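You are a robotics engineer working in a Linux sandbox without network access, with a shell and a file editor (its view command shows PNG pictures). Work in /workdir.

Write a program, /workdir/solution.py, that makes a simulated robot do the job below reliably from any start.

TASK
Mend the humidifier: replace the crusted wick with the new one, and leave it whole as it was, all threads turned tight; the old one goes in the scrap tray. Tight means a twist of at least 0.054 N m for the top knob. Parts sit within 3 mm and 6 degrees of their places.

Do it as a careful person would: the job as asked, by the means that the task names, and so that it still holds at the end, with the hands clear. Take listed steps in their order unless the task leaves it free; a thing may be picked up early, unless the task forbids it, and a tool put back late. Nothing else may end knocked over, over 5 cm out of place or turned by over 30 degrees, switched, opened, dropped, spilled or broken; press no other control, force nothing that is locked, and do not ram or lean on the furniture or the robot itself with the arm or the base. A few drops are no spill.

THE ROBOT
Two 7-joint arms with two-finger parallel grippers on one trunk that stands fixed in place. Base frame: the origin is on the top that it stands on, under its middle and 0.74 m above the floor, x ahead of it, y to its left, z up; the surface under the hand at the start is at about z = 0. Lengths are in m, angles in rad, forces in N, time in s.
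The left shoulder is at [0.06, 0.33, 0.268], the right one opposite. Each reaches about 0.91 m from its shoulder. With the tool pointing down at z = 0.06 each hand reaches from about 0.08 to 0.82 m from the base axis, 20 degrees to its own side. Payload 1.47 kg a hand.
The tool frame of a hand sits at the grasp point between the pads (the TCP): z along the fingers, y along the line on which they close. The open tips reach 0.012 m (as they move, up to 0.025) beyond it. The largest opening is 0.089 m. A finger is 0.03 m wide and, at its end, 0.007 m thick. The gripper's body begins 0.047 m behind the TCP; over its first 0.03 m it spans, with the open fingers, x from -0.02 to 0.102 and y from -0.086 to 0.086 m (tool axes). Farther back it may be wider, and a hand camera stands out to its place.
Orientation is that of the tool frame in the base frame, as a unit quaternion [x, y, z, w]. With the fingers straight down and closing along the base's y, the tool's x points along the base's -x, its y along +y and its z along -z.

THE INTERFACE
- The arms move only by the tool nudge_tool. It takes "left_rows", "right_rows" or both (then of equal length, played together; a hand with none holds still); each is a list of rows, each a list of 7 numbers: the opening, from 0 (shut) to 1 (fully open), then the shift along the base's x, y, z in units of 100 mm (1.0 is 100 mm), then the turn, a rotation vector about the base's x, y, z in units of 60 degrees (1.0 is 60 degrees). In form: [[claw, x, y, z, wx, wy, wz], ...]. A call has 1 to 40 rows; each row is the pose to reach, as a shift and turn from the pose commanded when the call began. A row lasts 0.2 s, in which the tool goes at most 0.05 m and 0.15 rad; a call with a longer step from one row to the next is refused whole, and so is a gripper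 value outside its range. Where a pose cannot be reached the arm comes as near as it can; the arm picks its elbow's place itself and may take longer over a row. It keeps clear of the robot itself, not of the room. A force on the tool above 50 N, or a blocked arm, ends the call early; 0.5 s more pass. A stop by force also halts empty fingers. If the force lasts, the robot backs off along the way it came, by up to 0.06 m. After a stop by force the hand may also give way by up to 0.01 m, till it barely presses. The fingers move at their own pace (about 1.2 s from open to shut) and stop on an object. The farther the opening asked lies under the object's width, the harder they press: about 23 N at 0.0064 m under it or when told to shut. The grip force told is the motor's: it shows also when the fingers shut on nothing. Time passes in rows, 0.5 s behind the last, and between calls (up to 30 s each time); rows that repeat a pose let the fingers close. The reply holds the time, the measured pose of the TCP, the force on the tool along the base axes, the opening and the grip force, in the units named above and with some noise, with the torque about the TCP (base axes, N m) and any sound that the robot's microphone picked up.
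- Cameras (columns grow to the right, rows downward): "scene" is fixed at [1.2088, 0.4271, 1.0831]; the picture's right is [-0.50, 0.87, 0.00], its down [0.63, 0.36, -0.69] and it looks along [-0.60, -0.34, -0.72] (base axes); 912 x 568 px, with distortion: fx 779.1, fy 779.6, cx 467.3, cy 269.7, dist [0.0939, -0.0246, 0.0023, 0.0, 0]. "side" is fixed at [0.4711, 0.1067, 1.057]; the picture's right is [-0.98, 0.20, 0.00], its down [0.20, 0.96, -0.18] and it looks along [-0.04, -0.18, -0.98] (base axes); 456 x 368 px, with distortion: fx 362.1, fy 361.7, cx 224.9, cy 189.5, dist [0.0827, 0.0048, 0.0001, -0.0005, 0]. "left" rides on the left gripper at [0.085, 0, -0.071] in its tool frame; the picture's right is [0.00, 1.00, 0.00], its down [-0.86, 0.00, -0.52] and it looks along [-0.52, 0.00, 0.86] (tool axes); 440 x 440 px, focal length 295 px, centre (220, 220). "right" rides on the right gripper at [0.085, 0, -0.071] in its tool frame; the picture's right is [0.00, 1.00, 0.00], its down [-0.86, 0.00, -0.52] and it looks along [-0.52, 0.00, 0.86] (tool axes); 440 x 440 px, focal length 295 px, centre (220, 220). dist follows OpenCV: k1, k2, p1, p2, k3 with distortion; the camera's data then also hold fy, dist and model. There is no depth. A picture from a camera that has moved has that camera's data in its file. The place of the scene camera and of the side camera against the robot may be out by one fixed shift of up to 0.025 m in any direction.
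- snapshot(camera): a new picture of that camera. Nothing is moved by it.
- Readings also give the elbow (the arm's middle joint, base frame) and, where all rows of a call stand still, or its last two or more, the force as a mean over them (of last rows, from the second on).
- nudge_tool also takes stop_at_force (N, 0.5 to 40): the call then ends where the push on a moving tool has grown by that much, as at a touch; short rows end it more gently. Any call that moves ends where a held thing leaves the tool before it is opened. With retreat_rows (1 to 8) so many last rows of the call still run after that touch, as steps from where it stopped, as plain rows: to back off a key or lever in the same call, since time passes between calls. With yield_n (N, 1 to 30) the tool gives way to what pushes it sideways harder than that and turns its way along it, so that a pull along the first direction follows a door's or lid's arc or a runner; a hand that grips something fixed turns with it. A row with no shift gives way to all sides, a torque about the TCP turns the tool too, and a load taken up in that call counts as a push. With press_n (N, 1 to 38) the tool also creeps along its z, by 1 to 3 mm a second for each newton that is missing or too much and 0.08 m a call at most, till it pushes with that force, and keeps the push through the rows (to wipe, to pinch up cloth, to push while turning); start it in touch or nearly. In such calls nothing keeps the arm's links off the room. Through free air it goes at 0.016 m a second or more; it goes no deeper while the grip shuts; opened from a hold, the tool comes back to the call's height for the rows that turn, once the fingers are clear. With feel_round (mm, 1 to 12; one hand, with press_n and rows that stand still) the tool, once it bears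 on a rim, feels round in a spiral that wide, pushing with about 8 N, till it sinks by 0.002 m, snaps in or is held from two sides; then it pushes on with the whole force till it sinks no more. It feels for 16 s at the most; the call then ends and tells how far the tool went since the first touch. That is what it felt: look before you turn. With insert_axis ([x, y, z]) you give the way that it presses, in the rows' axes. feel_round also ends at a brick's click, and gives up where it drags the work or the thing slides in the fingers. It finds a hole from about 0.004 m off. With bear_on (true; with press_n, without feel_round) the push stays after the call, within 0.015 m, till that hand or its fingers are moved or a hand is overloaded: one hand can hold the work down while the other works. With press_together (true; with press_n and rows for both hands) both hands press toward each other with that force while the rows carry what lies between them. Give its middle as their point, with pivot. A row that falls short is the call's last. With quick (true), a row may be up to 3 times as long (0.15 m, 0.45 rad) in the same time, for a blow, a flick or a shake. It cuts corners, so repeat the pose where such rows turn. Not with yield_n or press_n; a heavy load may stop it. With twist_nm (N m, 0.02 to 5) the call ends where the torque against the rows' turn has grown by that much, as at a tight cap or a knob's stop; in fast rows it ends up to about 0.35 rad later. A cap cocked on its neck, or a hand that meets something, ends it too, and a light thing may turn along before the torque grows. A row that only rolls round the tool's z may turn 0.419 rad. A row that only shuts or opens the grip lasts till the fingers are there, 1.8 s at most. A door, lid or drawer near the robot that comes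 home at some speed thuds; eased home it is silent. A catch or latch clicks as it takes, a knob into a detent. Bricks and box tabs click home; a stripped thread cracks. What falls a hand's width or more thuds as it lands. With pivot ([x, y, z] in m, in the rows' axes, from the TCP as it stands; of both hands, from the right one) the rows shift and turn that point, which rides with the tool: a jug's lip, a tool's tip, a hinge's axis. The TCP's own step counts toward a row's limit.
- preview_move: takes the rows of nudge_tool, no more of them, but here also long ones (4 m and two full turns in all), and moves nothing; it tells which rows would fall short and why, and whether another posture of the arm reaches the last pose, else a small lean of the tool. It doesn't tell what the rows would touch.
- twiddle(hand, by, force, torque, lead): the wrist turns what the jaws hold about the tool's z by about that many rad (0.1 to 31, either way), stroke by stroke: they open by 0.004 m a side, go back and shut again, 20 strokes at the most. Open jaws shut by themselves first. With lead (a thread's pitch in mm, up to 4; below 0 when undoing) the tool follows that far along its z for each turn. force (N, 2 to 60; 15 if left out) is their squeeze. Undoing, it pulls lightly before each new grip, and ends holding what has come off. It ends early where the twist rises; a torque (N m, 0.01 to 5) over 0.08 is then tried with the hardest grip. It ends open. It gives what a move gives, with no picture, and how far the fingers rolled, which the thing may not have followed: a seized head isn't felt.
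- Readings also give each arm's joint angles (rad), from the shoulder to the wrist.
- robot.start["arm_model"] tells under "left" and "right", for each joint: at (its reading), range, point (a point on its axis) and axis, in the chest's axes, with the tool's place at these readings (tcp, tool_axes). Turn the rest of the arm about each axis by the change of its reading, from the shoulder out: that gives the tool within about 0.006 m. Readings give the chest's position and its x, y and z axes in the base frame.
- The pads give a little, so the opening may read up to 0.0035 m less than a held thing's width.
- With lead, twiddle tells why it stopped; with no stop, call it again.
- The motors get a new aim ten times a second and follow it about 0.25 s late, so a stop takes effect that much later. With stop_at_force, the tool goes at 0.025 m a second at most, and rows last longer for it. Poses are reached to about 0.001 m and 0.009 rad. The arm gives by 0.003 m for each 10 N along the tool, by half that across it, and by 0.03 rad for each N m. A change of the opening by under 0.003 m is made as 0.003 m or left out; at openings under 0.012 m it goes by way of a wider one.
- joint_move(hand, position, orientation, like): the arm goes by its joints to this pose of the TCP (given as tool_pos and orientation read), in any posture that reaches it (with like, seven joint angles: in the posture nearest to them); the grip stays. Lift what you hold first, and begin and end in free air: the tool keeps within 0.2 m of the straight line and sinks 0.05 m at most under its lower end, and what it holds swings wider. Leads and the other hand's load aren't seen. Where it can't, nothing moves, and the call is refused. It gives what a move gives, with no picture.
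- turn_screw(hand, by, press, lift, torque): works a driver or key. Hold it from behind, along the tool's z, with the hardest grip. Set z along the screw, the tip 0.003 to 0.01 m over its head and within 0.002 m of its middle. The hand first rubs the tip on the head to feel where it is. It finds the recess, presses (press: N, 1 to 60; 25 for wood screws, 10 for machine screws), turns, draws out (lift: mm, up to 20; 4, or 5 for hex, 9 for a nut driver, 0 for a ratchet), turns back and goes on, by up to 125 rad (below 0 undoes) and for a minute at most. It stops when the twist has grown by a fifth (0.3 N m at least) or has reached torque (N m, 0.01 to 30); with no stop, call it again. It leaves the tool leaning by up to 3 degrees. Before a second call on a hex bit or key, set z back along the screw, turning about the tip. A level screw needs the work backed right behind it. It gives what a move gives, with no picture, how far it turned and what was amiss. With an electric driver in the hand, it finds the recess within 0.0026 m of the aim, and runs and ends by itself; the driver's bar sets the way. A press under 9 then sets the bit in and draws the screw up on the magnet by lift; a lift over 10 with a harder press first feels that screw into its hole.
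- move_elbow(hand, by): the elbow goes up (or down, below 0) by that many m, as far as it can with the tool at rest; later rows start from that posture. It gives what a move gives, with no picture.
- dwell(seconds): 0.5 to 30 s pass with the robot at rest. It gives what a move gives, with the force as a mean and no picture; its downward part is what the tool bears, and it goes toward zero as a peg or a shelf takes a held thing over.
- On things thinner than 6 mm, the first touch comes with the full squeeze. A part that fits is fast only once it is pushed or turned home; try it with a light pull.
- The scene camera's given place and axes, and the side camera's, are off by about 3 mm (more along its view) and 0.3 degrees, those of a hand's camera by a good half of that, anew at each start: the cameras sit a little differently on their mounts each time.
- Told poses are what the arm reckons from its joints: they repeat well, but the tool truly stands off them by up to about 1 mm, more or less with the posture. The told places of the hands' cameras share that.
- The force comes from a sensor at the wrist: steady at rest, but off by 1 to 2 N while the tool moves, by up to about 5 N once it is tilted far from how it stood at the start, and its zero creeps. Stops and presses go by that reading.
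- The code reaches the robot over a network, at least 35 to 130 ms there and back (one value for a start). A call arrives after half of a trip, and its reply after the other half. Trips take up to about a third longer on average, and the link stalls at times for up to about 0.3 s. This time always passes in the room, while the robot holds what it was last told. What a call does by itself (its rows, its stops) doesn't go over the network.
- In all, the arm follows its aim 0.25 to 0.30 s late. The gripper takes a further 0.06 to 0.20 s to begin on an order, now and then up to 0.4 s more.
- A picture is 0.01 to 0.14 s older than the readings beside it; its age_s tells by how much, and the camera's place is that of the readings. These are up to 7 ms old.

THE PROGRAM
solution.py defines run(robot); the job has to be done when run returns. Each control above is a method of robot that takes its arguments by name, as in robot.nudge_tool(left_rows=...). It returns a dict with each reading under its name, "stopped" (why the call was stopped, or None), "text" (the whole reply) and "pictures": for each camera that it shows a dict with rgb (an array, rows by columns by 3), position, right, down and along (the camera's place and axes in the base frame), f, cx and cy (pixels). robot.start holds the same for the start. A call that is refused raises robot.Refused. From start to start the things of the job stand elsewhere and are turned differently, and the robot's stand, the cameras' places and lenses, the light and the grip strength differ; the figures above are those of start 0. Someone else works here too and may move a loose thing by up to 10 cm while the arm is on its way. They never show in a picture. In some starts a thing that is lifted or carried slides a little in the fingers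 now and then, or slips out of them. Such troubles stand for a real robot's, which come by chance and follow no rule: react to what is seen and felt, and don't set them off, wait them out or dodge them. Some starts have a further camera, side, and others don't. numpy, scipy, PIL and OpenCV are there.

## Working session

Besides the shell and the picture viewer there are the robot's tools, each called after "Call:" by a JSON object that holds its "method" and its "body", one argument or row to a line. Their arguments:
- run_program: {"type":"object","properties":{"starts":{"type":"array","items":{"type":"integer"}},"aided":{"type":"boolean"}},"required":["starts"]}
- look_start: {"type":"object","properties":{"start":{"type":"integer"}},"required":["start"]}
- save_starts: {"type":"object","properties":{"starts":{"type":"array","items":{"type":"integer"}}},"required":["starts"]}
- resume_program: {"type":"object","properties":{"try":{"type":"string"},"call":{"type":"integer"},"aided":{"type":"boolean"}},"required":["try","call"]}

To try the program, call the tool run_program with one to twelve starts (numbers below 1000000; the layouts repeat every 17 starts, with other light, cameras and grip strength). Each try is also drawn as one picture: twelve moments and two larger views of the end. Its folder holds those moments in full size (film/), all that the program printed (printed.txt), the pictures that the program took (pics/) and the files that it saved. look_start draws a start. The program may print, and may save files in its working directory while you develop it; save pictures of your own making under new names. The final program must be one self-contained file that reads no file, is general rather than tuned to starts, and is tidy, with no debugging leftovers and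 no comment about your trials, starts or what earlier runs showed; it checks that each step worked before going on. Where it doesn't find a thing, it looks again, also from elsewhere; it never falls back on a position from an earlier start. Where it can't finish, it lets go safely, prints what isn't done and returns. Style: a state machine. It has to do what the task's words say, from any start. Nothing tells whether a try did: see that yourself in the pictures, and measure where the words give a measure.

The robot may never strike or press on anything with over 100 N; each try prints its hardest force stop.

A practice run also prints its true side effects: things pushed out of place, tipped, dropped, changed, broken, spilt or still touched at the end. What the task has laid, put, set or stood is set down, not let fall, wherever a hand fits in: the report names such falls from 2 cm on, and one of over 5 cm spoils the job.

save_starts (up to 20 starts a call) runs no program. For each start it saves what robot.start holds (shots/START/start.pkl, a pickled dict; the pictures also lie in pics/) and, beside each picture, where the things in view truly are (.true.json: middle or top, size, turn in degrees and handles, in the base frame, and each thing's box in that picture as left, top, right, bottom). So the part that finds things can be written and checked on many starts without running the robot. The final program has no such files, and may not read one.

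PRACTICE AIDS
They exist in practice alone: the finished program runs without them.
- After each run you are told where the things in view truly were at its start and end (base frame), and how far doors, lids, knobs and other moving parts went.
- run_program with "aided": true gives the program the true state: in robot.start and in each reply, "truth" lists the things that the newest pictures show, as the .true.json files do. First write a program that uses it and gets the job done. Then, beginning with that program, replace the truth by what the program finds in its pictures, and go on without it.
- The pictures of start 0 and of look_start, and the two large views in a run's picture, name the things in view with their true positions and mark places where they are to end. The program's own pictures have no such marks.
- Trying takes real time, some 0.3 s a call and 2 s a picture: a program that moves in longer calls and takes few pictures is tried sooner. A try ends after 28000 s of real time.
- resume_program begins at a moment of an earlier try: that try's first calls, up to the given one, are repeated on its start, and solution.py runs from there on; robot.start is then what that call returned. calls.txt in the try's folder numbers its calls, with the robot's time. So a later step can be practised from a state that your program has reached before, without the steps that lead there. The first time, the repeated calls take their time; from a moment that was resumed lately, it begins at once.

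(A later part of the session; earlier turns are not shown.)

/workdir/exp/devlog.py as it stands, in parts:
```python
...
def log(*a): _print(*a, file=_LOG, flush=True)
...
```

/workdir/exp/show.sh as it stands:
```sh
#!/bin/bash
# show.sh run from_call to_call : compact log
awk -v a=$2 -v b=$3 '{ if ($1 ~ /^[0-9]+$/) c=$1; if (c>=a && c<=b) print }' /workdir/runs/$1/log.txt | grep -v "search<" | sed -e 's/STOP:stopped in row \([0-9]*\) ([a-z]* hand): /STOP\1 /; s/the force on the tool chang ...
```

Call:
{"method": "run_program", "body": {
  "starts": [15,16,17,18,19,20,21,22,23,24,25,26],
  "aided": true
}}

```text
start 15: the program ran to its end; ended at 607 s after 377 calls; force stops 0; side effects: none; picture: runs/014_start15/film.png
truly, at the start (base frame, m): humidifier water bowl middle [0.614, -0.089, 0.094], turned -150.0 degrees; new wick middle [0.461, -0.137, 0.039], turned -1.0 degrees; fan cartridge middle [0.614, -0.089, 0.104], turned -150.0 degrees; humidifier housing middle [0.614, -0.089, 0.094], turned -150.0 degrees; air deflector middle [0.614, -0.089, 0.157], turned -150.0 degrees; top knob middle [0.614, -0.089, 0.176], turned -150.0 degrees; scrap top [0.386, 0.066, 0.013], turned 179.0 degrees; scrap tray middle [0.386, 0.066, 0.02], turned 179.0 degrees; humidifier project board middle [0.589, -0.023, 0.005], turned 179.0 degrees; humidifier leaflet middle [0.607, -0.311, 0.133], turned 179.0 degrees
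truly, at the end (base frame, m): humidifier water bowl middle [0.616, -0.092, 0.094], turned -150.0 degrees; new wick middle [0.617, -0.092, 0.047], turned 22.0 degrees; wick retainer middle [0.616, -0.091, 0.085], turned -156.0 degrees; fan cartridge middle [0.615, -0.092, 0.104], turned -152.0 degrees; humidifier housing middle [0.616, -0.091, 0.094], turned -150.0 degrees; air deflector middle [0.616, -0.092, 0.157], turned -151.0 degrees; top knob middle [0.616, -0.092, 0.176], turned 46.0 degrees; crusted wick middle [0.374, 0.068, 0.043], turned -145.0 degrees; scrap top [0.386, 0.066, 0.013], turned 179.0 degrees; humidifier leaflet middle [0.607, -0.311, 0.133], turned 179.0 degrees; humidifier project board middle [0.589, -0.023, 0.005], turned 179.0 degrees; scrap tray middle [0.386, 0.066, 0.02], turned 179.0 degrees
Setback: the fingers missed the new wick.
Setback: the new wick stands elsewhere.
The humidifier has its new wick and is closed; the old wick is in the scrap tray.
END t 606.6 calls 377 cpu 15.951641014

start 16: the program ran to its end; ended at 536 s after 354 calls; force stops 0; side effects: none; picture: runs/014_start16/film.png
truly, at the start (base frame, m): humidifier water bowl middle [0.528, -0.018, 0.094], turned -167.0 degrees; new wick middle [0.389, -0.132, 0.039], turned 80.0 degrees; fan cartridge middle [0.528, -0.018, 0.104], turned -167.0 degrees; humidifier housing middle [0.528, -0.018, 0.094], turned -167.0 degrees; air deflector middle [0.528, -0.018, 0.157], turned -167.0 degrees; top knob middle [0.528, -0.018, 0.176], turned -167.0 degrees; scrap top [0.375, 0.079, 0.013], turned 174.0 degrees; scrap tray middle [0.375, 0.079, 0.02], turned 174.0 degrees; humidifier leaflet middle [0.585, -0.338, 0.133], turned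 178.0 degrees; humidifier project board middle [0.57, -0.025, 0.005], turned 174.0 degrees
truly, at the end (base frame, m): humidifier water bowl middle [0.528, -0.019, 0.094], turned -167.0 degrees; new wick middle [0.527, -0.019, 0.047], turned 97.0 degrees; wick retainer middle [0.528, -0.019, 0.085], turned -166.0 degrees; fan cartridge middle [0.528, -0.018, 0.104], turned -166.0 degrees; humidifier housing middle [0.528, -0.018, 0.094], turned -167.0 degrees; air deflector middle [0.528, -0.018, 0.157], turned -166.0 degrees; top knob middle [0.528, -0.019, 0.176], turned 39.0 degrees; crusted wick middle [0.37, 0.078, 0.043], turned -169.0 degrees; scrap top [0.375, 0.079, 0.013], turned 174.0 degrees; humidifier project board middle [0.571, -0.026, 0.005], turned 174.0 degrees; scrap tray middle [0.375, 0.079, 0.02], turned 174.0 degrees; humidifier leaflet middle [0.585, -0.338, 0.133], turned 178.0 degrees
The humidifier has its new wick and is closed; the old wick is in the scrap tray.
END t 536.5 calls 354 cpu 13.95516648

start 17: the program ran to its end; ended at 539 s after 347 calls; force stops 0; side effects: none; picture: runs/014_start17/film.png
truly, at the start (base frame, m): humidifier water bowl middle [0.479, 0.002, 0.094], turned 177.0 degrees; new wick middle [0.264, -0.163, 0.039], turned 168.0 degrees; wick retainer middle [0.479, 0.002, 0.085], turned 177.0 degrees; fan cartridge middle [0.479, 0.002, 0.104], turned 177.0 degrees; humidifier housing middle [0.479, 0.002, 0.094], turned 177.0 degrees; air deflector middle [0.479, 0.002, 0.157], turned 177.0 degrees; top knob middle [0.479, 0.002, 0.176], turned 177.0 degrees; scrap top [0.283, 0.055, 0.013], turned -180.0 degrees; scrap tray middle [0.283, 0.055, 0.02], turned -180.0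 degrees; humidifier project board middle [0.488, -0.029, 0.005], turned -180.0 degrees; humidifier leaflet middle [0.617, -0.32, 0.133], turned -177.0 degrees
truly, at the end (base frame, m): humidifier water bowl middle [0.482, 0.0, 0.094], turned 175.0 degrees; new wick middle [0.481, 0.0, 0.047], turned -164.0 degrees; wick retainer middle [0.482, 0.0, 0.085], turned 173.0 degrees; fan cartridge middle [0.482, 0.0, 0.104], turned 174.0 degrees; fan spacer middle [0.483, 0.0, 0.124], turned 174.0 degrees; humidifier housing middle [0.483, 0.0, 0.094], turned 174.0 degrees; air deflector middle [0.482, 0.0, 0.157], turned 165.0 degrees; top knob middle [0.482, 0.0, 0.176], turned 89.0 degrees; crusted wick middle [0.274, 0.058, 0.043], turned 163.0 degrees; scrap top [0.283, 0.054, 0.013], turned -180.0 degrees; humidifier project board middle [0.489, -0.03, 0.005], turned -180.0 degrees; scrap tray middle [0.283, 0.054, 0.02], turned -180.0 degrees; humidifier leaflet middle [0.617, -0.32, 0.133], turned -177.0 degrees
The humidifier has its new wick and is closed; the old wick is in the scrap tray.
END t 539.3 calls 347 cpu 12.650746265

start 18: the program ran to its end; ended at 15 s after 17 calls; force stops 0; side effects: none; picture: runs/014_start18/film.png
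truly, at the start (base frame, m): humidifier water bowl middle [0.642, -0.007, 0.094], turned -146.0 degrees; new wick middle [0.381, -0.048, 0.039], turned -121.0 degrees; wick retainer middle [0.642, -0.007, 0.085], turned -146.0 degrees; fan cartridge middle [0.641, -0.007, 0.104], turned -146.0 degrees; humidifier housing middle [0.642, -0.007, 0.094], turned -146.0 degrees; air deflector middle [0.642, -0.007, 0.157], turned -146.0 degrees; top knob middle [0.642, -0.007, 0.176], turned -146.0 degrees; scrap top [0.424, 0.059, 0.013], turned -177.0 degrees; scrap tray middle [0.424, 0.059, 0.02], turned -177.0 degrees; humidifier leaflet middle [0.559, -0.338, 0.133], turned 179.0 degrees
truly, at the end (base frame, m): humidifier water bowl middle [0.642, -0.007, 0.094], turned -146.0 degrees; new wick middle [0.381, -0.048, 0.039], turned -121.0 degrees; wick retainer middle [0.642, -0.007, 0.085], turned -146.0 degrees; fan cartridge middle [0.641, -0.007, 0.104], turned -146.0 degrees; humidifier housing middle [0.642, -0.007, 0.094], turned -146.0 degrees; air deflector middle [0.642, -0.007, 0.157], turned -146.0 degrees; top knob middle [0.642, -0.007, 0.176], turned -146.0 degrees; scrap top [0.424, 0.059, 0.013], turned -177.0 degrees; humidifier project board middle [0.633, -0.015, 0.005], turned -177.0 degrees; scrap tray middle [0.424, 0.059, 0.02], turned -177.0 degrees; humidifier leaflet middle [0.559, -0.338, 0.133], turned 179.0 degrees
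The job is not done: the knob is out of reach.
END t 14.6 calls 17 cpu 2.205977008

start 19: the program ran to its end; ended at 548 s after 359 calls; force stops 1, the hardest at 50 N; side effects: none; picture: runs/014_start19/film.png
truly, at the start (base frame, m): humidifier water bowl middle [0.356, 0.006, 0.094], turned 14.0 degrees; new wick middle [0.622, 0.127, 0.039], turned 157.0 degrees; wick retainer middle [0.356, 0.006, 0.085], turned 14.0 degrees; fan cartridge middle [0.357, 0.006, 0.104], turned 14.0 degrees; humidifier housing middle [0.356, 0.006, 0.094], turned 14.0 degrees; air deflector middle [0.356, 0.006, 0.157], turned 14.0 degrees; top knob middle [0.356, 0.006, 0.176], turned 14.0 degrees; scrap top [0.604, -0.047, 0.013], turned -2.0 degrees; humidifier leaflet middle [0.407, 0.339, 0.133], turned -1.0 degrees; humidifier project board middle [0.402, 0.045, 0.005], turned -2.0 degrees; scrap tray middle [0.604, -0.047, 0.02], turned -2.0 degrees
truly, at the end (base frame, m): humidifier water bowl middle [0.356, 0.013, 0.094], turned 10.0 degrees; new wick middle [0.355, 0.014, 0.047], turned 164.0 degrees; wick retainer middle [0.356, 0.013, 0.085], turned 1.0 degrees; fan cartridge middle [0.357, 0.013, 0.104], turned 12.0 degrees; humidifier housing middle [0.356, 0.014, 0.094], turned 13.0 degrees; air deflector middle [0.356, 0.013, 0.157], turned 13.0 degrees; top knob middle [0.356, 0.013, 0.176], turned 40.0 degrees; crusted wick middle [0.601, -0.044, 0.043], turned -21.0 degrees; scrap top [0.604, -0.047, 0.013], turned -2.0 degrees; humidifier project board middle [0.402, 0.045, 0.005], turned -2.0 degrees; humidifier leaflet middle [0.407, 0.339, 0.133], turned -1.0 degrees; scrap tray middle [0.604, -0.047, 0.02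], turned -2.0 degrees
Setback: the fingers missed the retainer.
Setback: the retainer stands elsewhere.
The humidifier has its new wick and is closed; the old wick is in the scrap tray.
END t 548.2 calls 359 cpu 14.489829986

start 20: the program ran to its end; ended at 558 s after 351 calls; force stops 0; side effects: none; picture: runs/014_start20/film.png
truly, at the start (base frame, m): humidifier water bowl middle [0.574, 0.045, 0.094], turned 177.0 degrees; new wick middle [0.377, -0.127, 0.039], turned 32.0 degrees; fan cartridge middle [0.574, 0.045, 0.104], turned 177.0 degrees; humidifier housing middle [0.574, 0.045, 0.094], turned 177.0 degrees; air deflector middle [0.574, 0.045, 0.157], turned 177.0 degrees; top knob middle [0.574, 0.045, 0.176], turned 177.0 degrees; scrap top [0.404, 0.097, 0.013], turned -179.0 degrees; scrap tray middle [0.404, 0.097, 0.02], turned -179.0 degrees; humidifier project board middle [0.61, 0.014, 0.005], turned -179.0 degrees; humidifier leaflet middle [0.712, -0.273, 0.133], turned 180.0 degrees
truly, at the end (base frame, m): humidifier water bowl middle [0.573, 0.041, 0.094], turned 179.0 degrees; new wick middle [0.572, 0.041, 0.047], turned 58.0 degrees; wick retainer middle [0.572, 0.041, 0.085], turned 180.0 degrees; fan cartridge middle [0.572, 0.042, 0.104], turned 180.0 degrees; humidifier housing middle [0.572, 0.041, 0.094], turned 179.0 degrees; air deflector middle [0.573, 0.042, 0.157], turned 179.0 degrees; top knob middle [0.573, 0.041, 0.176], turned 6.0 degrees; crusted wick middle [0.401, 0.097, 0.043], turned 174.0 degrees; scrap top [0.404, 0.097, 0.013], turned -179.0 degrees; humidifier project board middle [0.61, 0.014, 0.005], turned -179.0 degrees; scrap tray middle [0.404, 0.097, 0.02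], turned -179.0 degrees; humidifier leaflet middle [0.712, -0.273, 0.133], turned 180.0 degrees
The humidifier has its new wick and is closed; the old wick is in the scrap tray.
END t 558.0 calls 351 cpu 13.442708252

start 21: the program ran to its end; ended at 191 s after 136 calls; force stops 2, the hardest at 73 N; side effects: hu deflector is still touched; picture: runs/014_start21/film.png
truly, at the start (base frame, m): humidifier water bowl middle [0.621, -0.083, 0.094], turned 167.0 degrees; new wick middle [0.496, 0.05, 0.039], turned 94.0 degrees; wick retainer middle [0.621, -0.083, 0.085], turned 167.0 degrees; fan cartridge middle [0.62, -0.082, 0.104], turned 167.0 degrees; humidifier housing middle [0.621, -0.083, 0.094], turned 167.0 degrees; air deflector middle [0.621, -0.083, 0.157], turned 167.0 degrees; top knob middle [0.621, -0.083, 0.176], turned 167.0 degrees; scrap top [0.336, 0.082, 0.013], turned 180.0 degrees; scrap tray middle [0.336, 0.082, 0.02], turned 180.0 degrees; humidifier leaflet middle [0.581, -0.288, 0.133], turned 178.0 degrees; humidifier project board middle [0.541, -0.004, 0.005], turned 180.0 degrees
truly, at the end (base frame, m): humidifier water bowl middle [0.684, 0.079, 0.094], turned -71.0 degrees; new wick middle [0.46, 0.083, 0.039], turned 129.0 degrees; wick retainer middle [0.684, 0.079, 0.085], turned -71.0 degrees; fan cartridge middle [0.684, 0.078, 0.104], turned -71.0 degrees; humidifier housing middle [0.685, 0.079, 0.094], turned -72.0 degrees; air deflector middle [0.685, 0.079, 0.157], turned -72.0 degrees; top knob middle [0.684, 0.079, 0.183], turned -159.0 degrees; scrap top [0.336, 0.082, 0.013], turned 180.0 degrees; humidifier project board middle [0.541, -0.004, 0.005], turned 180.0 degrees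; scrap tray middle [0.336, 0.082, 0.02], turned 180.0 degrees; humidifier leaflet middle [0.581, -0.288, 0.133], turned 178.0 degrees
Setback: the arm was stopped: stopped in row 12 (left hand): the force on the tool passed its limit at 73 N (the readings are from after the stop); the commanded pose is now the measured one.
Setback: the knob has left the fingers.
   SLIP truth {'name': 'top knob', 'centre': [0.542, 0.128, 0.183], 'size': [0.028, 0.028, 0.018], 'yaw': -173.0, 'tilt': 0, 'foot_top_z': [0.174, 0.192]} last [541.6 128.4 187.5]
Setback: the knob is not to be seen.
Setback: the humidifier stands elsewhere.
Setback: the deflector has left the fingers.
   SLIP truth {'name': 'air deflector', 'centre': [0.54, 0.128, 0.157], 'size': [0.08, 0.08, 0.017], 'yaw': -91.0, 'tilt': 0, 'foot_top_z': [0.149, 0.166]} last [542.9 126.  197.5]
Setback: the arm was stopped: stopped in row 10 (left hand): the force on the tool passed its limit at 61 N (the readings are from after the stop); the commanded pose is now the measured one.
Setback: the deflector has left the fingers.
   SLIP truth {'name': 'air deflector', 'centre': [0.685, 0.079, 0.157], 'size': [0.08, 0.08, 0.017], 'yaw': -71.0, 'tilt': 0, 'foot_top_z': [0.149, 0.166]} last [676.3  84.5 194.8]
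Setback: the deflector is not to be seen.
Setback: the humidifier stands elsewhere.
Setback: the hand met something over the housing.
Setback: the hand met something over the housing.
Setback: the hand met something over the housing.
Setback: the hand met something over the housing.
The job is not done: the hand met something over the housing.
END t 190.5 calls 136 cpu 5.802889038

start 22: the program ran to its end; ended at 585 s after 362 calls; force stops 0; side effects: none; picture: runs/014_start22/film.png
truly, at the start (base frame, m): humidifier water bowl middle [0.667, -0.085, 0.094], turned -137.0 degrees; new wick middle [0.505, -0.108, 0.039], turned 67.0 degrees; wick retainer middle [0.667, -0.085, 0.085], turned -137.0 degrees; fan cartridge middle [0.666, -0.085, 0.104], turned -137.0 degrees; humidifier housing middle [0.667, -0.085, 0.094], turned -137.0 degrees; air deflector middle [0.667, -0.085, 0.157], turned -137.0 degrees; top knob middle [0.667, -0.085, 0.176], turned -137.0 degrees; scrap top [0.388, 0.085, 0.013], turned 180.0 degrees; scrap tray middle [0.388, 0.085, 0.02], turned 180.0 degrees; humidifier leaflet middle [0.578, -0.29, 0.133], turned -179.0 degrees; humidifier project board middle [0.592, -0.001, 0.005], turned 180.0 degrees
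truly, at the end (base frame, m): humidifier water bowl middle [0.666, -0.083, 0.094], turned -136.0 degrees; new wick middle [0.666, -0.083, 0.047], turned 83.0 degrees; wick retainer middle [0.667, -0.083, 0.085], turned -139.0 degrees; fan cartridge middle [0.666, -0.083, 0.104], turned -136.0 degrees; humidifier housing middle [0.667, -0.083, 0.094], turned -136.0 degrees; air deflector middle [0.667, -0.084, 0.157], turned -136.0 degrees; top knob middle [0.666, -0.083, 0.176], turned 53.0 degrees; crusted wick middle [0.386, 0.084, 0.043], turned -127.0 degrees; scrap top [0.388, 0.085, 0.013], turned 180.0 degrees; humidifier project board middle [0.592, -0.001, 0.005], turned 180.0 degrees; humidifier leaflet middle [0.578, -0.29, 0.133], turned -179.0 degrees; scrap tray middle [0.388, 0.085, 0.02], turned 180.0 degrees
The humidifier has its new wick and is closed; the old wick is in the scrap tray.
END t 584.9 calls 362 cpu 14.671014131

start 23: the program ran to its end; ended at 525 s after 347 calls; force stops 0; side effects: none; picture: runs/014_start23/film.png
truly, at the start (base frame, m): humidifier water bowl middle [0.432, 0.012, 0.094], turned 9.0 degrees; new wick middle [0.611, 0.187, 0.039], turned 26.0 degrees; wick retainer middle [0.432, 0.012, 0.085], turned 9.0 degrees; fan cartridge middle [0.433, 0.012, 0.104], turned 9.0 degrees; fan spacer middle [0.432, 0.012, 0.124], turned 9.0 degrees; humidifier housing middle [0.432, 0.012, 0.094], turned 9.0 degrees; air deflector middle [0.432, 0.012, 0.157], turned 9.0 degrees; top knob middle [0.432, 0.012, 0.176], turned 9.0 degrees; scrap top [0.63, -0.031, 0.013], turned 2.0 degrees; humidifier leaflet middle [0.401, 0.337, 0.133], turned 0.0 degrees; humidifier project board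 middle [0.422, 0.047, 0.005], turned 2.0 degrees
truly, at the end (base frame, m): humidifier water bowl middle [0.433, 0.014, 0.094], turned 8.0 degrees; new wick middle [0.432, 0.014, 0.047], turned 15.0 degrees; wick retainer middle [0.432, 0.014, 0.085], turned 10.0 degrees; fan cartridge middle [0.433, 0.015, 0.104], turned 10.0 degrees; fan spacer middle [0.433, 0.015, 0.124], turned 9.0 degrees; humidifier housing middle [0.433, 0.015, 0.094], turned 9.0 degrees; air deflector middle [0.433, 0.015, 0.157], turned 10.0 degrees; top knob middle [0.433, 0.014, 0.176], turned 32.0 degrees; crusted wick middle [0.631, -0.029, 0.043], turned -32.0 degrees; scrap top [0.63, -0.03, 0.013], turned 2.0 degrees; humidifier project board middle [0.422, 0.047, 0.005], turned 2.0 degrees; scrap tray middle [0.63, -0.03, 0.02], turned 2.0 degrees; humidifier leaflet middle [0.401, 0.337, 0.133], turned 0.0 degrees
Setback: the deflector stands elsewhere.
Setback: the deflector stands elsewhere.
The humidifier has its new wick and is closed; the old wick is in the scrap tray.
END t 525.2 calls 347 cpu 13.851225183

start 24: the program ran to its end; ended at 556 s after 349 calls; force stops 0; side effects: none; picture: runs/014_start24/film.png
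truly, at the start (base frame, m): humidifier water bowl middle [0.503, -0.015, 0.094], turned 151.0 degrees; new wick middle [0.334, -0.152, 0.039], turned -36.0 degrees; wick retainer middle [0.503, -0.015, 0.085], turned 151.0 degrees; fan cartridge middle [0.502, -0.014, 0.104], turned 151.0 degrees; humidifier housing middle [0.503, -0.015, 0.094], turned 151.0 degrees; air deflector middle [0.503, -0.015, 0.157], turned 151.0 degrees; top knob middle [0.503, -0.015, 0.176], turned 151.0 degrees; scrap top [0.333, 0.053, 0.013], turned -176.0 degrees; humidifier leaflet middle [0.504, -0.344, 0.133], turned 179.0 degrees; scrap tray middle [0.333, 0.053, 0.02], turned -176.0 degrees; humidifier project board middle [0.543, -0.019, 0.005], turned -176.0 degrees
truly, at the end (base frame, m): humidifier water bowl middle [0.506, -0.016, 0.094], turned 151.0 degrees; new wick middle [0.504, -0.016, 0.047], turned -13.0 degrees; wick retainer middle [0.505, -0.016, 0.085], turned 147.0 degrees; fan cartridge middle [0.506, -0.016, 0.104], turned 150.0 degrees; humidifier housing middle [0.506, -0.016, 0.094], turned 150.0 degrees; air deflector middle [0.506, -0.016, 0.157], turned 150.0 degrees; top knob middle [0.506, -0.016, 0.176], turned 23.0 degrees; crusted wick middle [0.331, 0.054, 0.043], turned 143.0 degrees; scrap top [0.334, 0.052, 0.013], turned -176.0 degrees; humidifier project board middle [0.544, -0.02, 0.005], turned -176.0 degrees; scrap tray middle [0.334, 0.052, 0.02], turned -176.0 degrees; humidifier leaflet middle [0.504, -0.344, 0.133], turned 179.0 degrees
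The humidifier has its new wick and is closed; the old wick is in the scrap tray.
END t 556.3 calls 349 cpu 13.861010334

start 25: the program ran to its end; ended at 571 s after 369 calls; force stops 0; side effects: none; picture: runs/014_start25/film.png
truly, at the start (base frame, m): humidifier water bowl middle [0.548, -0.101, 0.094], turned 176.0 degrees; new wick middle [0.307, -0.157, 0.039], turned 169.0 degrees; wick retainer middle [0.548, -0.101, 0.085], turned 176.0 degrees; fan cartridge middle [0.548, -0.101, 0.104], turned 176.0 degrees; humidifier housing middle [0.548, -0.101, 0.094], turned 176.0 degrees; air deflector middle [0.548, -0.101, 0.157], turned 176.0 degrees; top knob middle [0.548, -0.101, 0.176], turned 176.0 degrees; scrap top [0.322, 0.064, 0.013], turned 179.0 degrees; scrap tray middle [0.322, 0.064, 0.02], turned 179.0 degrees; humidifier leaflet middle [0.513, -0.328, 0.133], turned -179.0 degrees; humidifier project board middle [0.526, -0.024, 0.005], turned 179.0 degrees
truly, at the end (base frame, m): humidifier water bowl middle [0.552, -0.101, 0.094], turned 176.0 degrees; new wick middle [0.551, -0.101, 0.047], turned -170.0 degrees; wick retainer middle [0.552, -0.101, 0.085], turned 176.0 degrees; fan cartridge middle [0.552, -0.1, 0.104], turned 175.0 degrees; humidifier housing middle [0.553, -0.101, 0.094], turned 176.0 degrees; air deflector middle [0.553, -0.101, 0.157], turned 175.0 degrees; top knob middle [0.552, -0.101, 0.176], turned 9.0 degrees; crusted wick middle [0.317, 0.066, 0.043], turned 160.0 degrees; scrap top [0.323, 0.064, 0.013], turned 179.0 degrees; humidifier project board middle [0.526, -0.024, 0.005], turned 179.0 degrees; humidifier leaflet middle [0.513, -0.328, 0.133], turned -179.0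 degrees; scrap tray middle [0.323, 0.064, 0.02], turned 179.0 degrees
Setback: the fingers missed the retainer.
Setback: the retainer stands elsewhere.
The humidifier has its new wick and is closed; the old wick is in the scrap tray.
END t 571.0 calls 369 cpu 14.989150322

start 26: the program ran to its end; ended at 584 s after 390 calls; force stops 0; side effects: none; picture: runs/014_start26/film.png
truly, at the start (base frame, m): humidifier water bowl middle [0.461, 0.1, 0.094], turned -39.0 degrees; new wick middle [0.649, 0.073, 0.039], turned -137.0 degrees; wick retainer middle [0.461, 0.1, 0.085], turned -39.0 degrees; fan cartridge middle [0.461, 0.1, 0.104], turned -39.0 degrees; humidifier housing middle [0.461, 0.1, 0.094], turned -39.0 degrees; air deflector middle [0.461, 0.1, 0.157], turned -39.0 degrees; top knob middle [0.461, 0.1, 0.176], turned -39.0 degrees; scrap top [0.63, -0.062, 0.013], turned 0.0 degrees; humidifier leaflet middle [0.402, 0.329, 0.133], turned -4.0 degrees; humidifier project board middle [0.424, 0.021, 0.005], turned 0.0 degrees; scrap tray middle [0.63, -0.062, 0.02], turned 0.0 degrees
truly, at the end (base frame, m): humidifier water bowl middle [0.462, 0.098, 0.094], turned -42.0 degrees; new wick middle [0.461, 0.097, 0.047], turned -102.0 degrees; wick retainer middle [0.462, 0.098, 0.085], turned -43.0 degrees; fan cartridge middle [0.462, 0.097, 0.104], turned -47.0 degrees; humidifier housing middle [0.462, 0.097, 0.094], turned -43.0 degrees; air deflector middle [0.462, 0.098, 0.157], turned -43.0 degrees; top knob middle [0.462, 0.098, 0.176], turned -168.0 degrees; crusted wick middle [0.625, -0.061, 0.043], turned -50.0 degrees; scrap top [0.63, -0.062, 0.013], turned 0.0 degrees; humidifier project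 board middle [0.424, 0.021, 0.005], turned 0.0 degrees; humidifier leaflet middle [0.402, 0.329, 0.133], turned -4.0 degrees; scrap tray middle [0.63, -0.062, 0.02], turned 0.0 degrees
Setback: the fan has left the fingers.
   SLIP truth {'name': 'fan cartridge', 'centre': [0.418, -0.021, 0.021], 'size': [0.076, 0.078, 0.024], 'yaw': -61.0, 'tilt': 0, 'foot_top_z': [0.009, 0.033]} last [419.3 -20.5  91.7]
The humidifier has its new wick and is closed; the old wick is in the scrap tray.
END t 583.7 calls 390 cpu 14.852793555
```

```bash
cd /workdir
exp/show.sh 014_start18 0 30 330; echo; exp/show.sh 014_start21 0 60 200 | tail -42
```

```text
== survey call 0 t0 cpu1 held=None stack=-1
 1 t1.4 l n3 p[269.4 220.8 420. ] miss[-0.6 0.8 0. ] az-0 sw27 ti0 F[-0.2 0.2 0.2] Tz0.00 o88.8 [survey<run]
 3 t3.0 r n4 p[270. -220.3 419.9] miss[0. -0.3 -0.1] az-0 sw28 ti0 F[0.3 0. 0. ] Tz0.00 o88.8 [survey<run]
 5 t5.3 r n8 p[299.9 -400.3 419.7] miss[-0.1 -0.3 -0.3] az-61 sw45 ti0 F[0. 0. 0.] Tz-0.01 o88.8 [survey<run]
== calibrate call 5 t5 cpu2 held=None stack=7
 6 t9.6 l n12 p[617.6 6.4 234.8] miss[0.3 0. -0.2] az15 sw45 ti0 F[-0.5 0.3 0.1] Tz0.01 o43.5 [travel<calibrate]
 see p7 humidifier [639.9 -6.1 9.9] d[1. 0. 0.9] lean 0.2 e0.93 c0.40 ERR [-1.7 0.8] z 0.9 [find_base<calibrate]
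 8 t11.4 l n4 p[617.2 6.9 235.2] miss[-0.1 0.5 0.2] az104 sw134 ti0 F[-0.5 0.3 -0.6] Tz-0.01 o43.5 [roll<calibrate]
 see p9 humidifier [642. -9.1 9.9] d[1.7 -3. 0.9] lean 0.1 e0.94 c0.39 ERR [-0.1 -1.7] z 0.9 [find_base<calibrate]
 10 t13.1 l n4 p[617.5 6.3 235.2] miss[0.2 -0.1 0.2] az-167 sw223 ti0 F[0.4 -0.1 -0.1] Tz-0.02 o43.5 [roll<calibrate]
 see p11 humidifier [645.2 -7. 10.1] d[3.2 1.7 1.1] lean 0.2 e0.92 c0.26 ERR [2.5 -0. ] z 1.1 [find_base<calibrate]
 12 t14.6 l n4 p[617.7 7.1 235.2] miss[0.4 0.7 0.2] az-78 sw312 ti0 F[0. 0.5 -0.7] Tz-0.01 o43.5 [roll<calibrate]
 see p13 humidifier [642.6 -4.2 9.7] d[-1.9 2.9 0.7] lean 0.2 e0.91 c0.32 ERR [0.6 2.3] z 0.7 [find_base<calibrate]
 mount mm [-0.9 0.8 1.9] mrad [-2.6 -0.1 -0. ]
== bring_closer call 13 t15 cpu2 held=None stack=7
 PREVIEW left hand would fall short: row 2, 3 (row 2: joint 7 at its end (1 is at the shoulder); short by 0.005 m and 0.297 rad; another posture of the arm reaches the last pose)
 PREVIEW left hand would fall short: row 2, 3 (row 2: joint 7 at its end (1 is at the shoulder); short by 0.007 m and 0.541 rad; another posture of the arm reaches the last pose)
 PREVIEW left hand would fall short: row 2, 3 (row 2: joint 7 at its end (1 is at the shoulder); short by 0.002 m and 0.105 rad; another posture of the arm reaches the last pose)
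 PREVIEW left hand would fall short: row 2, 3 (row 2: joint 7 at its end (1 is at the shoulder); short by 0.01 m and 0.803 rad; another posture of the arm reaches the last pose)
The job is not done: the knob is out of reach.
END t 14.6 calls 17 cpu 2.205977008

 26 t37.0 l n1 p[578.9 -54.1 195.6] miss[-0.4 -0.4 0. ] az18 sw55 ti0 F[0.4 -0.7 0. ] Tz0.00 o28.0 [grip<grip]
 27 t40.3 l n12 p[579.2 -53.5 196.3] miss[-0.1 0.2 -0.2] az-80 sw316 ti0 F[-2.4 1.5 5.9] Tz-0.03 o28.0 press [roll<stroke]
 28 t44.4 l n13 p[578.9 -53.1 191.5] miss[-0.4 0.6 -4.8] az17 sw53 ti0 F[0. -0.4 -0.1] Tz-0.02 o37.2 [roll<grip_knob]
 see p29 humidifier [579. -53.5 8.6] d[-0.4 0.2 -0.4] lean 0.0 e0.91 c0.44 ERR [0. 0.5] z -0.4 [find_base<see_knob]
 see p29 knob [579. -53.5 167.5] d[-0. 0. -0.6] lean 0.0 e0.84 c0.66 ERR [0. 0.5] z -0.5 [see_knob<grip_knob<unscrew]
 30 t45.5 l n1 p[578.9 -53.7 196.3] miss[-0.1 -0.2 0.5] az17 sw54 ti0 F[0.1 -0.1 -0.3] Tz0.00 o37.2 [grip_knob<unscrew]
 31 t47.3 l n1 p[578.9 -53.7 196.2] miss[-0.1 -0.2 0.4] az17 sw54 ti0 F[-0.4 -2.4 -0.1] Tz0.00 o27.6 [grip<grip]
 32 t50.8 l n12 p[579.1 -53.4 196.8] miss[0.1 0.1 0.1] az-83 sw314 ti0 F[0. -1.9 3.3] Tz-0.02 o27.6 press [roll<stroke]
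 33 t54.9 l n13 p[578.1 -53.1 192.4] miss[-0.9 0.4 -4.4] az15 sw51 ti0 F[-0.3 -0.2 -0.3] Tz0.00 o36.8 [roll<grip_knob]
 see p34 humidifier [579.3 -53.9 9.1] d[0.2 -0.4 0.1] lean 0.1 e0.89 c0.44 ERR [0.2 0.4] z 0.1 [find_base<see_knob]
 see p34 knob [579.2 -53.5 168.9] d[-0. 0. 0.4] lean 0.0 e0.93 c0.62 ERR [0.2 0.5] z -0.1 [see_knob<grip_knob<unscrew]
 35 t56.0 l n1 p[579.1 -53.2 197.1] miss[-0.1 0.4 -0.1] az15 sw52 ti0 F[0.2 -0.4 -0.3] Tz0.00 o36.8 [grip_knob<unscrew]
 36 t57.3 l n1 p[579.2 -53.6 197.2] miss[-0. -0. 0.] az15 sw52 ti0 F[0.3 -0.6 -0.4] Tz-0.01 o27.2 [grip<grip]
 37 t60.6 l n12 p[579.2 -53.5 198. ] miss[-0. 0.1 -0.1] az-85 sw312 ti0 F[-0.2 0.1 5.2] Tz-0.01 o27.2 press [roll<stroke]
 38 t64.7 l n13 p[578.8 -53.4 193.1] miss[-0.4 0.2 -4.9] az14 sw50 ti0 F[-0.7 -0.4 -0.3] Tz-0.01 o36.4 [roll<grip_knob]
 see p39 humidifier [579.5 -53.7 9. ] d[0.2 -0.1 0. ] lean 0.1 e0.90 c0.43 ERR [0.6 0.6] z 0.0 [find_base<see_knob]
 see p39 knob [579.6 -53.4 169.7] d[-0. 0. -0.] lean 0.0 e0.83 c0.63 ERR [0.6 0.6] z 0.7 [see_knob<grip_knob<unscrew]
 40 t65.8 l n1 p[578.8 -53.4 198.6] miss[-0.8 0. 0.6] az14 sw50 ti0 F[0.1 0. -0.6] Tz-0.01 o36.4 [grip_knob<unscrew]
 41 t67.6 l n1 p[579.2 -53.3 198.6] miss[-0.4 0.1 0.6] az14 sw50 ti0 F[0.9 -1.5 -0.6] Tz0.00 o27.6 [grip<grip]
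 42 t71.0 l n12 p[579.5 -53.6 199.3] miss[-0.1 -0.2 0.4] az-86 sw311 ti0 F[-3. 0.9 5.5] Tz-0.02 o27.6 press [roll<stroke]
 43 t75.0 l n13 p[579.1 -52.8 194.8] miss[-0.5 0.6 -4.5] az13 sw49 ti0 F[-0.5 0.2 -0.6] Tz-0.01 o36.8 [roll<grip_knob]
 see p44 humidifier [579.5 -53.8 9.5] d[-0. -0.3 0.5] lean 0.1 e0.89 c0.44 ERR [-0.4 0.5] z 0.5 [find_base<see_knob]
 see p44 knob [579.6 -53.5 171.1] d[-0. 0. 0.5] lean 0.0 e0.84 c0.66 ERR [-0.4 0.5] z 1.1 [see_knob<grip_knob<unscrew]
 45 t76.0 l n1 p[579.4 -53.1 199.9] miss[-0.2 0.4 0.5] az13 sw49 ti0 F[-0.2 -0.2 -0.6] Tz-0.01 o36.8 [grip_knob<unscrew]
 46 t77.5 l n1 p[579.6 -53.5 200.2] miss[-0. 0. 0.8] az13 sw49 ti0 F[0.7 -1.5 -0.6] Tz0.00 o28.0 [grip<grip]
 47 t80.8 l n12 p[579.3 -53.9 201. ] miss[-0.3 -0.4 0.7] az-87 sw309 ti0 F[-0.1 -2.2 5.3] Tz-0.01 o28.0 press [roll<stroke]
 48 t84.7 l n13 p[579.3 -53.2 197.1] miss[-0.3 0.3 -3.9] az11 sw47 ti0 F[0. 0. -0.1] Tz-0.02 o37.2 [roll<grip_knob]
 see p49 humidifier [579.2 -53.4 9.6] d[-0.4 0.1 0.6] lean 0.0 e0.90 c0.42 ERR [-0.8 0.5] z 0.6 [find_base<see_knob]
 see p49 knob [579.2 -53.5 172.1] d[-0. 0. 0.1] lean 0.0 e0.88 c0.66 ERR [-0.8 0.5] z 1.1 [see_knob<grip_knob<unscrew]
 50 t85.8 l n1 p[579. -53.1 199.5] miss[-0.2 0.4 -0.9] az11 sw48 ti0 F[0. -0.1 -0.4] Tz-0.01 o37.2 [grip_knob<unscrew]
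 51 t87.6 l n1 p[579. -53.5 199.5] miss[-0.2 -0. -0.9] az11 sw48 ti0 F[0.1 -0.3 -0.3] Tz0.01 o27.2 [grip<grip]
 52 t90.9 l n12 p[579.2 -53.1 199.9] miss[0. 0.4 -1.4] az-88 sw308 ti0 F[-0.6 -0.3 5.8] Tz-0.02 o27.2 press [roll<stroke]
 53 t95.0 l n13 p[579. -53.2 194.9] miss[-0.2 0.3 -5. ] az10 sw47 ti0 F[-0.2 -0.5 -0.6] Tz-0.01 o36.4 [roll<grip_knob]
 see p54 humidifier [579.5 -53.6 9. ] d[0.3 -0.1 0. ] lean 0.0 e0.88 c0.43 ERR [-0.5 0.4] z 0.0 [find_base<see_knob]
 see p54 knob [579.5 -53.6 172.4] d[-0. 0.1 -0.6] lean 0.0 e0.87 c0.63 ERR [-0.5 0.4] z 0.4 [see_knob<grip_knob<unscrew]
 55 t96.1 l n1 p[579. -53.1 201.3] miss[-0.5 0.5 0.6] az11 sw47 ti0 F[0. -0.1 -0.6] Tz-0.01 o36.4 [grip_knob<unscrew]
 56 t97.9 l n1 p[579. -53.6 201.1] miss[-0.5 0. 0.4] az11 sw47 ti0 F[0.2 -0.8 -0.4] Tz-0.01 o27.6 [grip<grip]
 57 t101.3 l n12 p[579.7 -53.4 201.9] miss[0.2 0.2 0.3] az-89 sw308 ti0 F[-3.3 1.8 6.1] Tz-0.03 o27.6 press [roll<stroke]
 58 t105.2 l n13 p[578.9 -53.1 197.1] miss[-0.6 0.5 -4.8] az10 sw46 ti0 F[-0.1 -0.1 -0.4] Tz-0.01 o36.8 [roll<grip_knob]
 see p59 humidifier [579.6 -53.3 8.8] d[0.1 0.3 -0.2] lean 0.0 e0.88 c0.44 ERR [-0.4 0.7] z -0.2 [find_base<see_knob]
 see p59 knob [579.6 -53.2 173.1] d[-0. 0.1 -0.2] lean 0.0 e0.84 c0.65 ERR [-0.4 0.8] z 0.1 [see_knob<grip_knob<unscrew]
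 60 t106.2 l n1 p[578.7 -53.4 201.6] miss[-0.9 -0.1 0.2] az10 sw47 ti0 F[0.1 -0.2 -0.7] Tz0.00 o36.8 [grip_knob<unscrew]
```

```bash
cd /workdir && grep -n -B8 -A6 "limit" runs/014_start19/log.txt | sed -e 's/   */ /g' | cut -c1-220; for s in 15 19 25; do echo; grep -B6 "fingers missed" runs/014_start$s/log.txt | sed -e 's/   */ /g' | cut -c1-160; done
```

```text
209- 119 t186.3 r n5 p[217.5 -50.8 100. ] miss[-0. -0.8 -0.1] az2 sw59 ti40 F[-1.1 1.2 1.3] Tz-0.12 o47.2 [let_go<set_down]
210- see p120 fan [226.8 -50.4 9.2] d[ 1.5 -0.3 0.2] lean 0.0 e0.79 c0.58 ERR [ 0.8 -1.4] z 0.2 ttilt 0 [find<find_lying<set_down]
211-== take_off call 120 t186 cpu6 held=None stack=2
212- 122 t189.9 r n10 p[346.8 5.2 221.4] miss[-1.4 -0.3 -0.1] az4 sw46 ti14 F[0. 0.6 0.6] Tz-0.02 o47.2 [travel<take]
213- see p123 humidifier [355.7 6. 8.7] d[-1.1 -0.1 -0.3] lean 0.1 e0.94 c0.26 ERR [-0.1 -0.8] z -0.3 ttilt 0 [find<find_base<find_mounted]
214- 124 t192.0 r n7 p[345.9 5.2 159.3] miss[-1.5 -0.5 0. ] az3 sw46 ti40 F[-0.9 0.8 1.5] Tz-0.08 o37.1 [take<take_off]
215- see p125 humidifier [356.8 5.7 9.2] d[ 0.9 -0.6 0.2] lean 0.2 e0.92 c0.19 ERR [ 0.8 -0.7] z 0.2 ttilt 0 [find<find_base<find_mounted]
216- 126 t195.5 r n5 p[348. 5.2 109. ] miss[-0.3 -0.6 -0.3] az3 sw46 ti40 F[-0.6 1. 1.5] Tz-0.11 o37.1 stop_ [take<take_off]
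217: 127 t197.3 r n1 p[348.5 5.6 109.5] miss[ 0.2 -0.2 0.2] az3 sw46 ti40 F[-0.9 1.1 1.5] Tz-0.12 o21.1 STOP:stopped in row 1 (right hand): the force on the tool passed its limit at 50 N (the readings are from after the 
218- 128 t199.7 r n9 p[347.7 5.9 230. ] miss[-0.6 0.1 0.4] az3 sw46 ti40 F[-0.7 0.6 1.3] Tz-0.07 o21.1 [lift<take_off]
219- see p129 retainer [357. 6.3 198.4] d[ 1. -0.2 0.9] lean 0.6 e0.74 c0.49 ERR [ 1. -0.6] z 0.4 ttilt 1 [sight_held<measure_hold<look]
220- see p129 retainer [356.2 6.3 197.9] d[-2.8 -0.4 0. ] lean 4.3 e0.50 c0.45 ERR [-0.4 -0.7] z -0.1 ttilt 1 [sight_held<measure_hold<look]
221- see p129 retainer [359.9 5.8 197.4] d[-3.6 -1.1 4.9] lean 5.7 e0.39 c0.45 ERR [ 3.2 -1.3] z -0.6 ttilt 1 [sight_held<measure_hold<look]
222- see p129 retainer [357. 6.3 198.4] d[ 0.9 -0.2 0.9] lean 0.6 e0.73 c0.49 ERR [ 1. -0.6] z 0.4 ttilt 1 [sight_held<measure_hold<look]
223- see p129 retainer [357.2 6.3 198.3] d[-3.3 -0.4 6.2] lean 0.7 e0.74 c0.49 ERR [ 1.2 -0.6] z 0.3 ttilt 1 [sight_held<measure_hold<look]

 see p170 new wick [ 460.7 -137. 8.8] d[ 2.1 3.6 -0.2] lean 0.1 e0.77 c0.64 ERR [-0.2 -0.1] z -0.2 ttilt 0 [find<find_lying<take]
 171 t280.9 l n8 p[ 454. -135.9 123.9] miss[0.1 0.6 0.2] az-5 sw45 ti40 F[-0.1 0.6 0. ] Tz-0.10 o67.7 [take<fetch]
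 see p172 new wick [ 461.6 -137.4 9.3] d[ 0.8 -0.4 0.3] lean 0.1 e0.75 c0.30 ERR [ 0.5 -0.4] z 0.3 ttilt 0 [find<find_lying<take]
 173 t283.7 l n5 p[ 454.5 -136.7 73.8] miss[-0.2 0.2 0.1] az-5 sw45 ti40 F[0.1 0.7 0.4] Tz-0.11 o67.7 stop_ [take<fetch]
 174 t285.1 l n1 p[ 454.3 -136.5 73.4] miss[-0.4 0.4 -0.3] az-5 sw45 ti40 F[-0.1 0.7 -0.1] Tz-0.11 o43.7 [grip<grip]
 175 t286.4 l n1 p[ 454.4 -136.5 73.4] miss[-0.3 0.4 -0.3] az-5 sw45 ti40 F[ 0. 0.7 -0.2] Tz-0.11 o67.7 [grip<grip]
Setback: the fingers missed the new wick.

 see p177 retainer [238.4 85.1 8.2] d[-0.8 -0. -0.8] lean 0.0 e0.89 c0.60 ERR [0.4 0.1] z -0.8 ttilt 0 [find<find_lying<take]
 178 t272.9 r n9 p[229.2 82.7 90.6] miss[-1.2 0.7 -0.7] az21 sw46 ti40 F[-0.9 1. 1.3] Tz-0.13 o37.1 [take<fetch]
 see p179 retainer [239.3 85. 8.8] d[ 0.9 -0.1 -0.2] lean 0.1 e0.88 c0.38 ERR [1.3 0. ] z -0.2 ttilt 0 [find<find_lying<take]
 180 t275.6 r n5 p[230.6 82.5 41.1] miss[-0.7 0.6 -0.2] az21 sw46 ti40 F[-0.6 1.2 1.4] Tz-0.14 o37.1 stop_ [take<fetch]
 181 t277.0 r n1 p[230.6 82.5 41.1] miss[-0.7 0.6 -0.2] az21 sw46 ti40 F[-0.6 1.2 1.1] Tz-0.13 o13.3 [grip<grip]
 182 t278.4 r n1 p[230.6 82.5 41.1] miss[-0.7 0.6 -0.2] az21 sw46 ti40 F[-0.7 1.1 1.2] Tz-0.14 o37.1 [grip<grip]
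Setback: the fingers missed the retainer.

 see p182 retainer [479.3 25.3 8.1] d[ 0.3 0.2 -0.9] lean 0.0 e0.79 c0.73 ERR [1.3 0.3] z -0.9 ttilt 0 [find<find_lying<take]
 183 t286.6 l n9 p[472.6 20.6 91.2] miss[ 0.2 0.3 -0.1] az36 sw73 ti40 F[0.2 0.8 0.2] Tz-0.04 o37.6 [take<fetch]
 see p184 retainer [478.9 25. 8.8] d[-0.4 -0.3 -0.2] lean 0.1 e0.82 c0.42 ERR [0.9 0. ] z -0.2 ttilt 0 [find<find_lying<take]
 185 t289.2 l n5 p[472.5 20.7 41.4] miss[0.5 0.7 0.1] az36 sw73 ti40 F[0.4 0.8 0.2] Tz-0.03 o37.6 stop_ [take<fetch]
 186 t290.6 l n1 p[472.5 20.7 41.4] miss[0.5 0.7 0.1] az36 sw73 ti40 F[0.4 1.1 0.3] Tz-0.05 o13.6 [grip<grip]
 187 t291.8 l n1 p[472.5 20.7 41.3] miss[0.5 0.7 0. ] az36 sw73 ti40 F[0.2 0.9 0.4] Tz-0.06 o37.6 [grip<grip]
Setback: the fingers missed the retainer.
```

```bash
cd /workdir && exp/show.sh 014_start21 61 85 250 | grep -v sight_held | head -50; grep -n "limit" runs/014_start19/log.txt | cut -c1-420; exp/show.sh 014_start19 122 140 150 | grep -v sight_held | grep -E "humidifier|retainer" | head
```

```text
 61 t107.5 l n1 p[579. -53.3 201.4] miss[-0.6 -0. -0. ] az10 sw47 ti0 F[1. -1.7 -0.7] Tz0.00 o28.0 [grip<grip]
 62 t110.9 l n12 p[579.4 -53.2 202.1] miss[-0.2 0.1 -0.2] az-89 sw307 ti0 F[-1.1 -1. 5.3] Tz-0.01 o28.0 press [roll<stroke]
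 63 t112.4 l n4 p[579.4 -53.2 202.1] miss[-0.2 0.1 -6. ] az-89 sw307 ti0 F[-0.3 -0.7 -2.1] Tz0.00 o28.0 [knob_is_free<unscrew]
 64 t113.5 l n2 p[578.6 -53. 227.1] miss[-1. 0.3 1.7] az-89 sw307 ti0 F[0. -0.1 -6.6] Tz-0.01 o28.0 [lift<unscrew]
 see p65 knob [578.8 -53.5 198.8] d[0.2 0.1 -0. ] lean 0.2 e0.86 c0.61 ERR [-0.3 -0.5] z 0.8 [mh<lift]
 66 t116.8 l n12 p[579. -52.7 226.3] miss[-0.6 0.6 0.9] az10 sw46 ti0 F[-0.4 0.2 -7.2] Tz0.00 o28.0 [roll<unscrew]
== park call 66 t117 cpu3 held=knob stack=6
 68 t120.0 l n12 p[544.1 131.4 176.6] miss[4.6 1.7 89.3] az22 sw45 ti1 F[-0.3 -0.5 -2.4] Tz0.01 o26.4 STOP12 the force on the tool passed its limit at 73 N (the readings are from after the [set_down<park]
Setback: the arm was stopped: stopped in row 12 (left hand): the force on the tool passed its limit at 73 N (the readings are from after the stop); the commanded pose is now the measured one.
== park call 68 t120 cpu4 held=knob stack=6
 70 t122.3 l n9 p[540.9 128.2 215.8] miss[1.4 -1.5 128.5] az22 sw45 ti1 F[-0.2 0.6 1.6] Tz0.01 o19.6 STOP6 the held thing left the tool; the commanded pose is now the measured one [set_down<park]
Setback: the knob has left the fingers.
== recover call 70 t122 cpu4 held=knob stack=6
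 SLIP truth {'name': 'top knob', 'centre': [0.542, 0.128, 0.183], 'size': [0.028, 0.028, 0.018], 'yaw': -173.0, 'tilt': 0, 'foot_top_z': [0.174, 0.192]} last [541.6 128.4 187.5]
 73 t125.9 l n3 p[540.5 128.3 221.1] miss[1. -1.4 -1. ] az22 sw45 ti1 F[0. -0.1 -0.7] Tz0.00 o43.6 [recover<run]
 74 t126.8 l n1 p[540.5 128. 220. ] miss[1. -1.7 -0.5] az22 sw45 ti1 F[-0.1 -0.1 -0.5] Tz-0.01 o43.2 [travel<recover]
 see p75 knob [535.1 124.8 9. ] d[-6.5 -3.6 -0. ] lean 0.0 e0.38 c0.00 ERR [-6.9 -3.2] z -165.0 [recover<run]
 76 t128.5 l n4 p[493.3 247.5 220. ] miss[1. -1.2 -0.5] az22 sw33 ti1 F[0. -0.6 -0.6] Tz-0.01 o43.2 [travel<lookouts]
 78 t130.8 l n7 p[592.4 6.3 219.3] miss[1.5 -1.8 -1.2] az22 sw54 ti0 F[0. -0.2 -0.7] Tz0.00 o43.2 [travel<lookouts]
 80 t132.8 l n5 p[542.6 127.4 320.1] miss[1. -1. -0.4] az22 sw45 ti1 F[-0.1 -0.1 -0.3] Tz-0.01 o43.6 [travel<lookouts]
Setback: the knob is not to be seen.
== recover call 81 t133 cpu4 held=None stack=6
== take_off call 81 t133 cpu4 held=None stack=6
 83 t135.0 l n6 p[581.1 -54.9 220. ] miss[1.5 -1.6 -0.5] az9 sw45 ti0 F[0.1 0. -0.2] Tz0.02 o43.6 [travel<take]
 see p84 humidifier [578.7 -51.7 9. ] d[-0.9 1.5 0. ] lean 0.0 e0.00 c0.01 ERR [36.8 -179.7] z 0.0 [find_base<find_mounted]
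 see p84 humidifier [543.9 129.1 9.1] d[0.1 0.2 0.1] lean 0.1 e0.98 c0.89 ERR [1.8 1. ] z 0.1 [find_base<find_mounted]
Setback: the humidifier stands elsewhere.
== take_off call 84 t135 cpu4 held=None stack=6
217:   127 t197.3 r n1 p[348.5   5.6 109.5] miss[ 0.2 -0.2  0.2] az3 sw46 ti40 F[-0.9  1.1  1.5] Tz-0.12 o21.1  STOP:stopped in row 1 (right hand): the force on the tool passed its limit at 50 N (the readings are from after the [grip<grip]
 see p123 humidifier [355.7 6. 8.7] d[-1.1 -0.1 -0.3] lean 0.1 e0.94 c0.26 ERR [-0.1 -0.8] z -0.3 [find_base<find_mounted]
 see p125 humidifier [356.8 5.7 9.2] d[0.9 -0.6 0.2] lean 0.2 e0.92 c0.19 ERR [0.8 -0.7] z 0.2 [find_base<find_mounted]
 see p129 retainer [357.6 6.4 198.2] d[1.5 -0.1 0.7] lean 0.6 e0.72 c0.49 ERR [1.6 -0.6] z 0.2 ttilt 1 [mh<lift]
== park call 129 t200 cpu6 held=retainer stack=1
 see p132 retainer [240.3 86. 58.7] d[1.9 0.5 0.5] lean 1.5 e0.85 c0.53 ERR [2.1 -0.1] z 0.7 ttilt 1 [mh<set_down]
 see p135 retainer [239.2 85.1 8.8] d[-1.2 -0.5 -0.2] lean 0.1 e0.85 c0.38 ERR [1.2 0.1] z -0.2 [find_lying<set_down]
 see p138 humidifier [356.1 6.2 8.9] d[-0.7 -0. -0.1] lean 0.1 e0.95 c0.26 ERR [0.3 -0.6] z -0.1 [find_base<find_mounted]
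 see p140 humidifier [356.6 6.3 9. ] d[0.3 -0.1 -0. ] lean 0.1 e0.97 c0.23 ERR [0.7 -0.4] z -0.0 [find_base<find_mounted]
```

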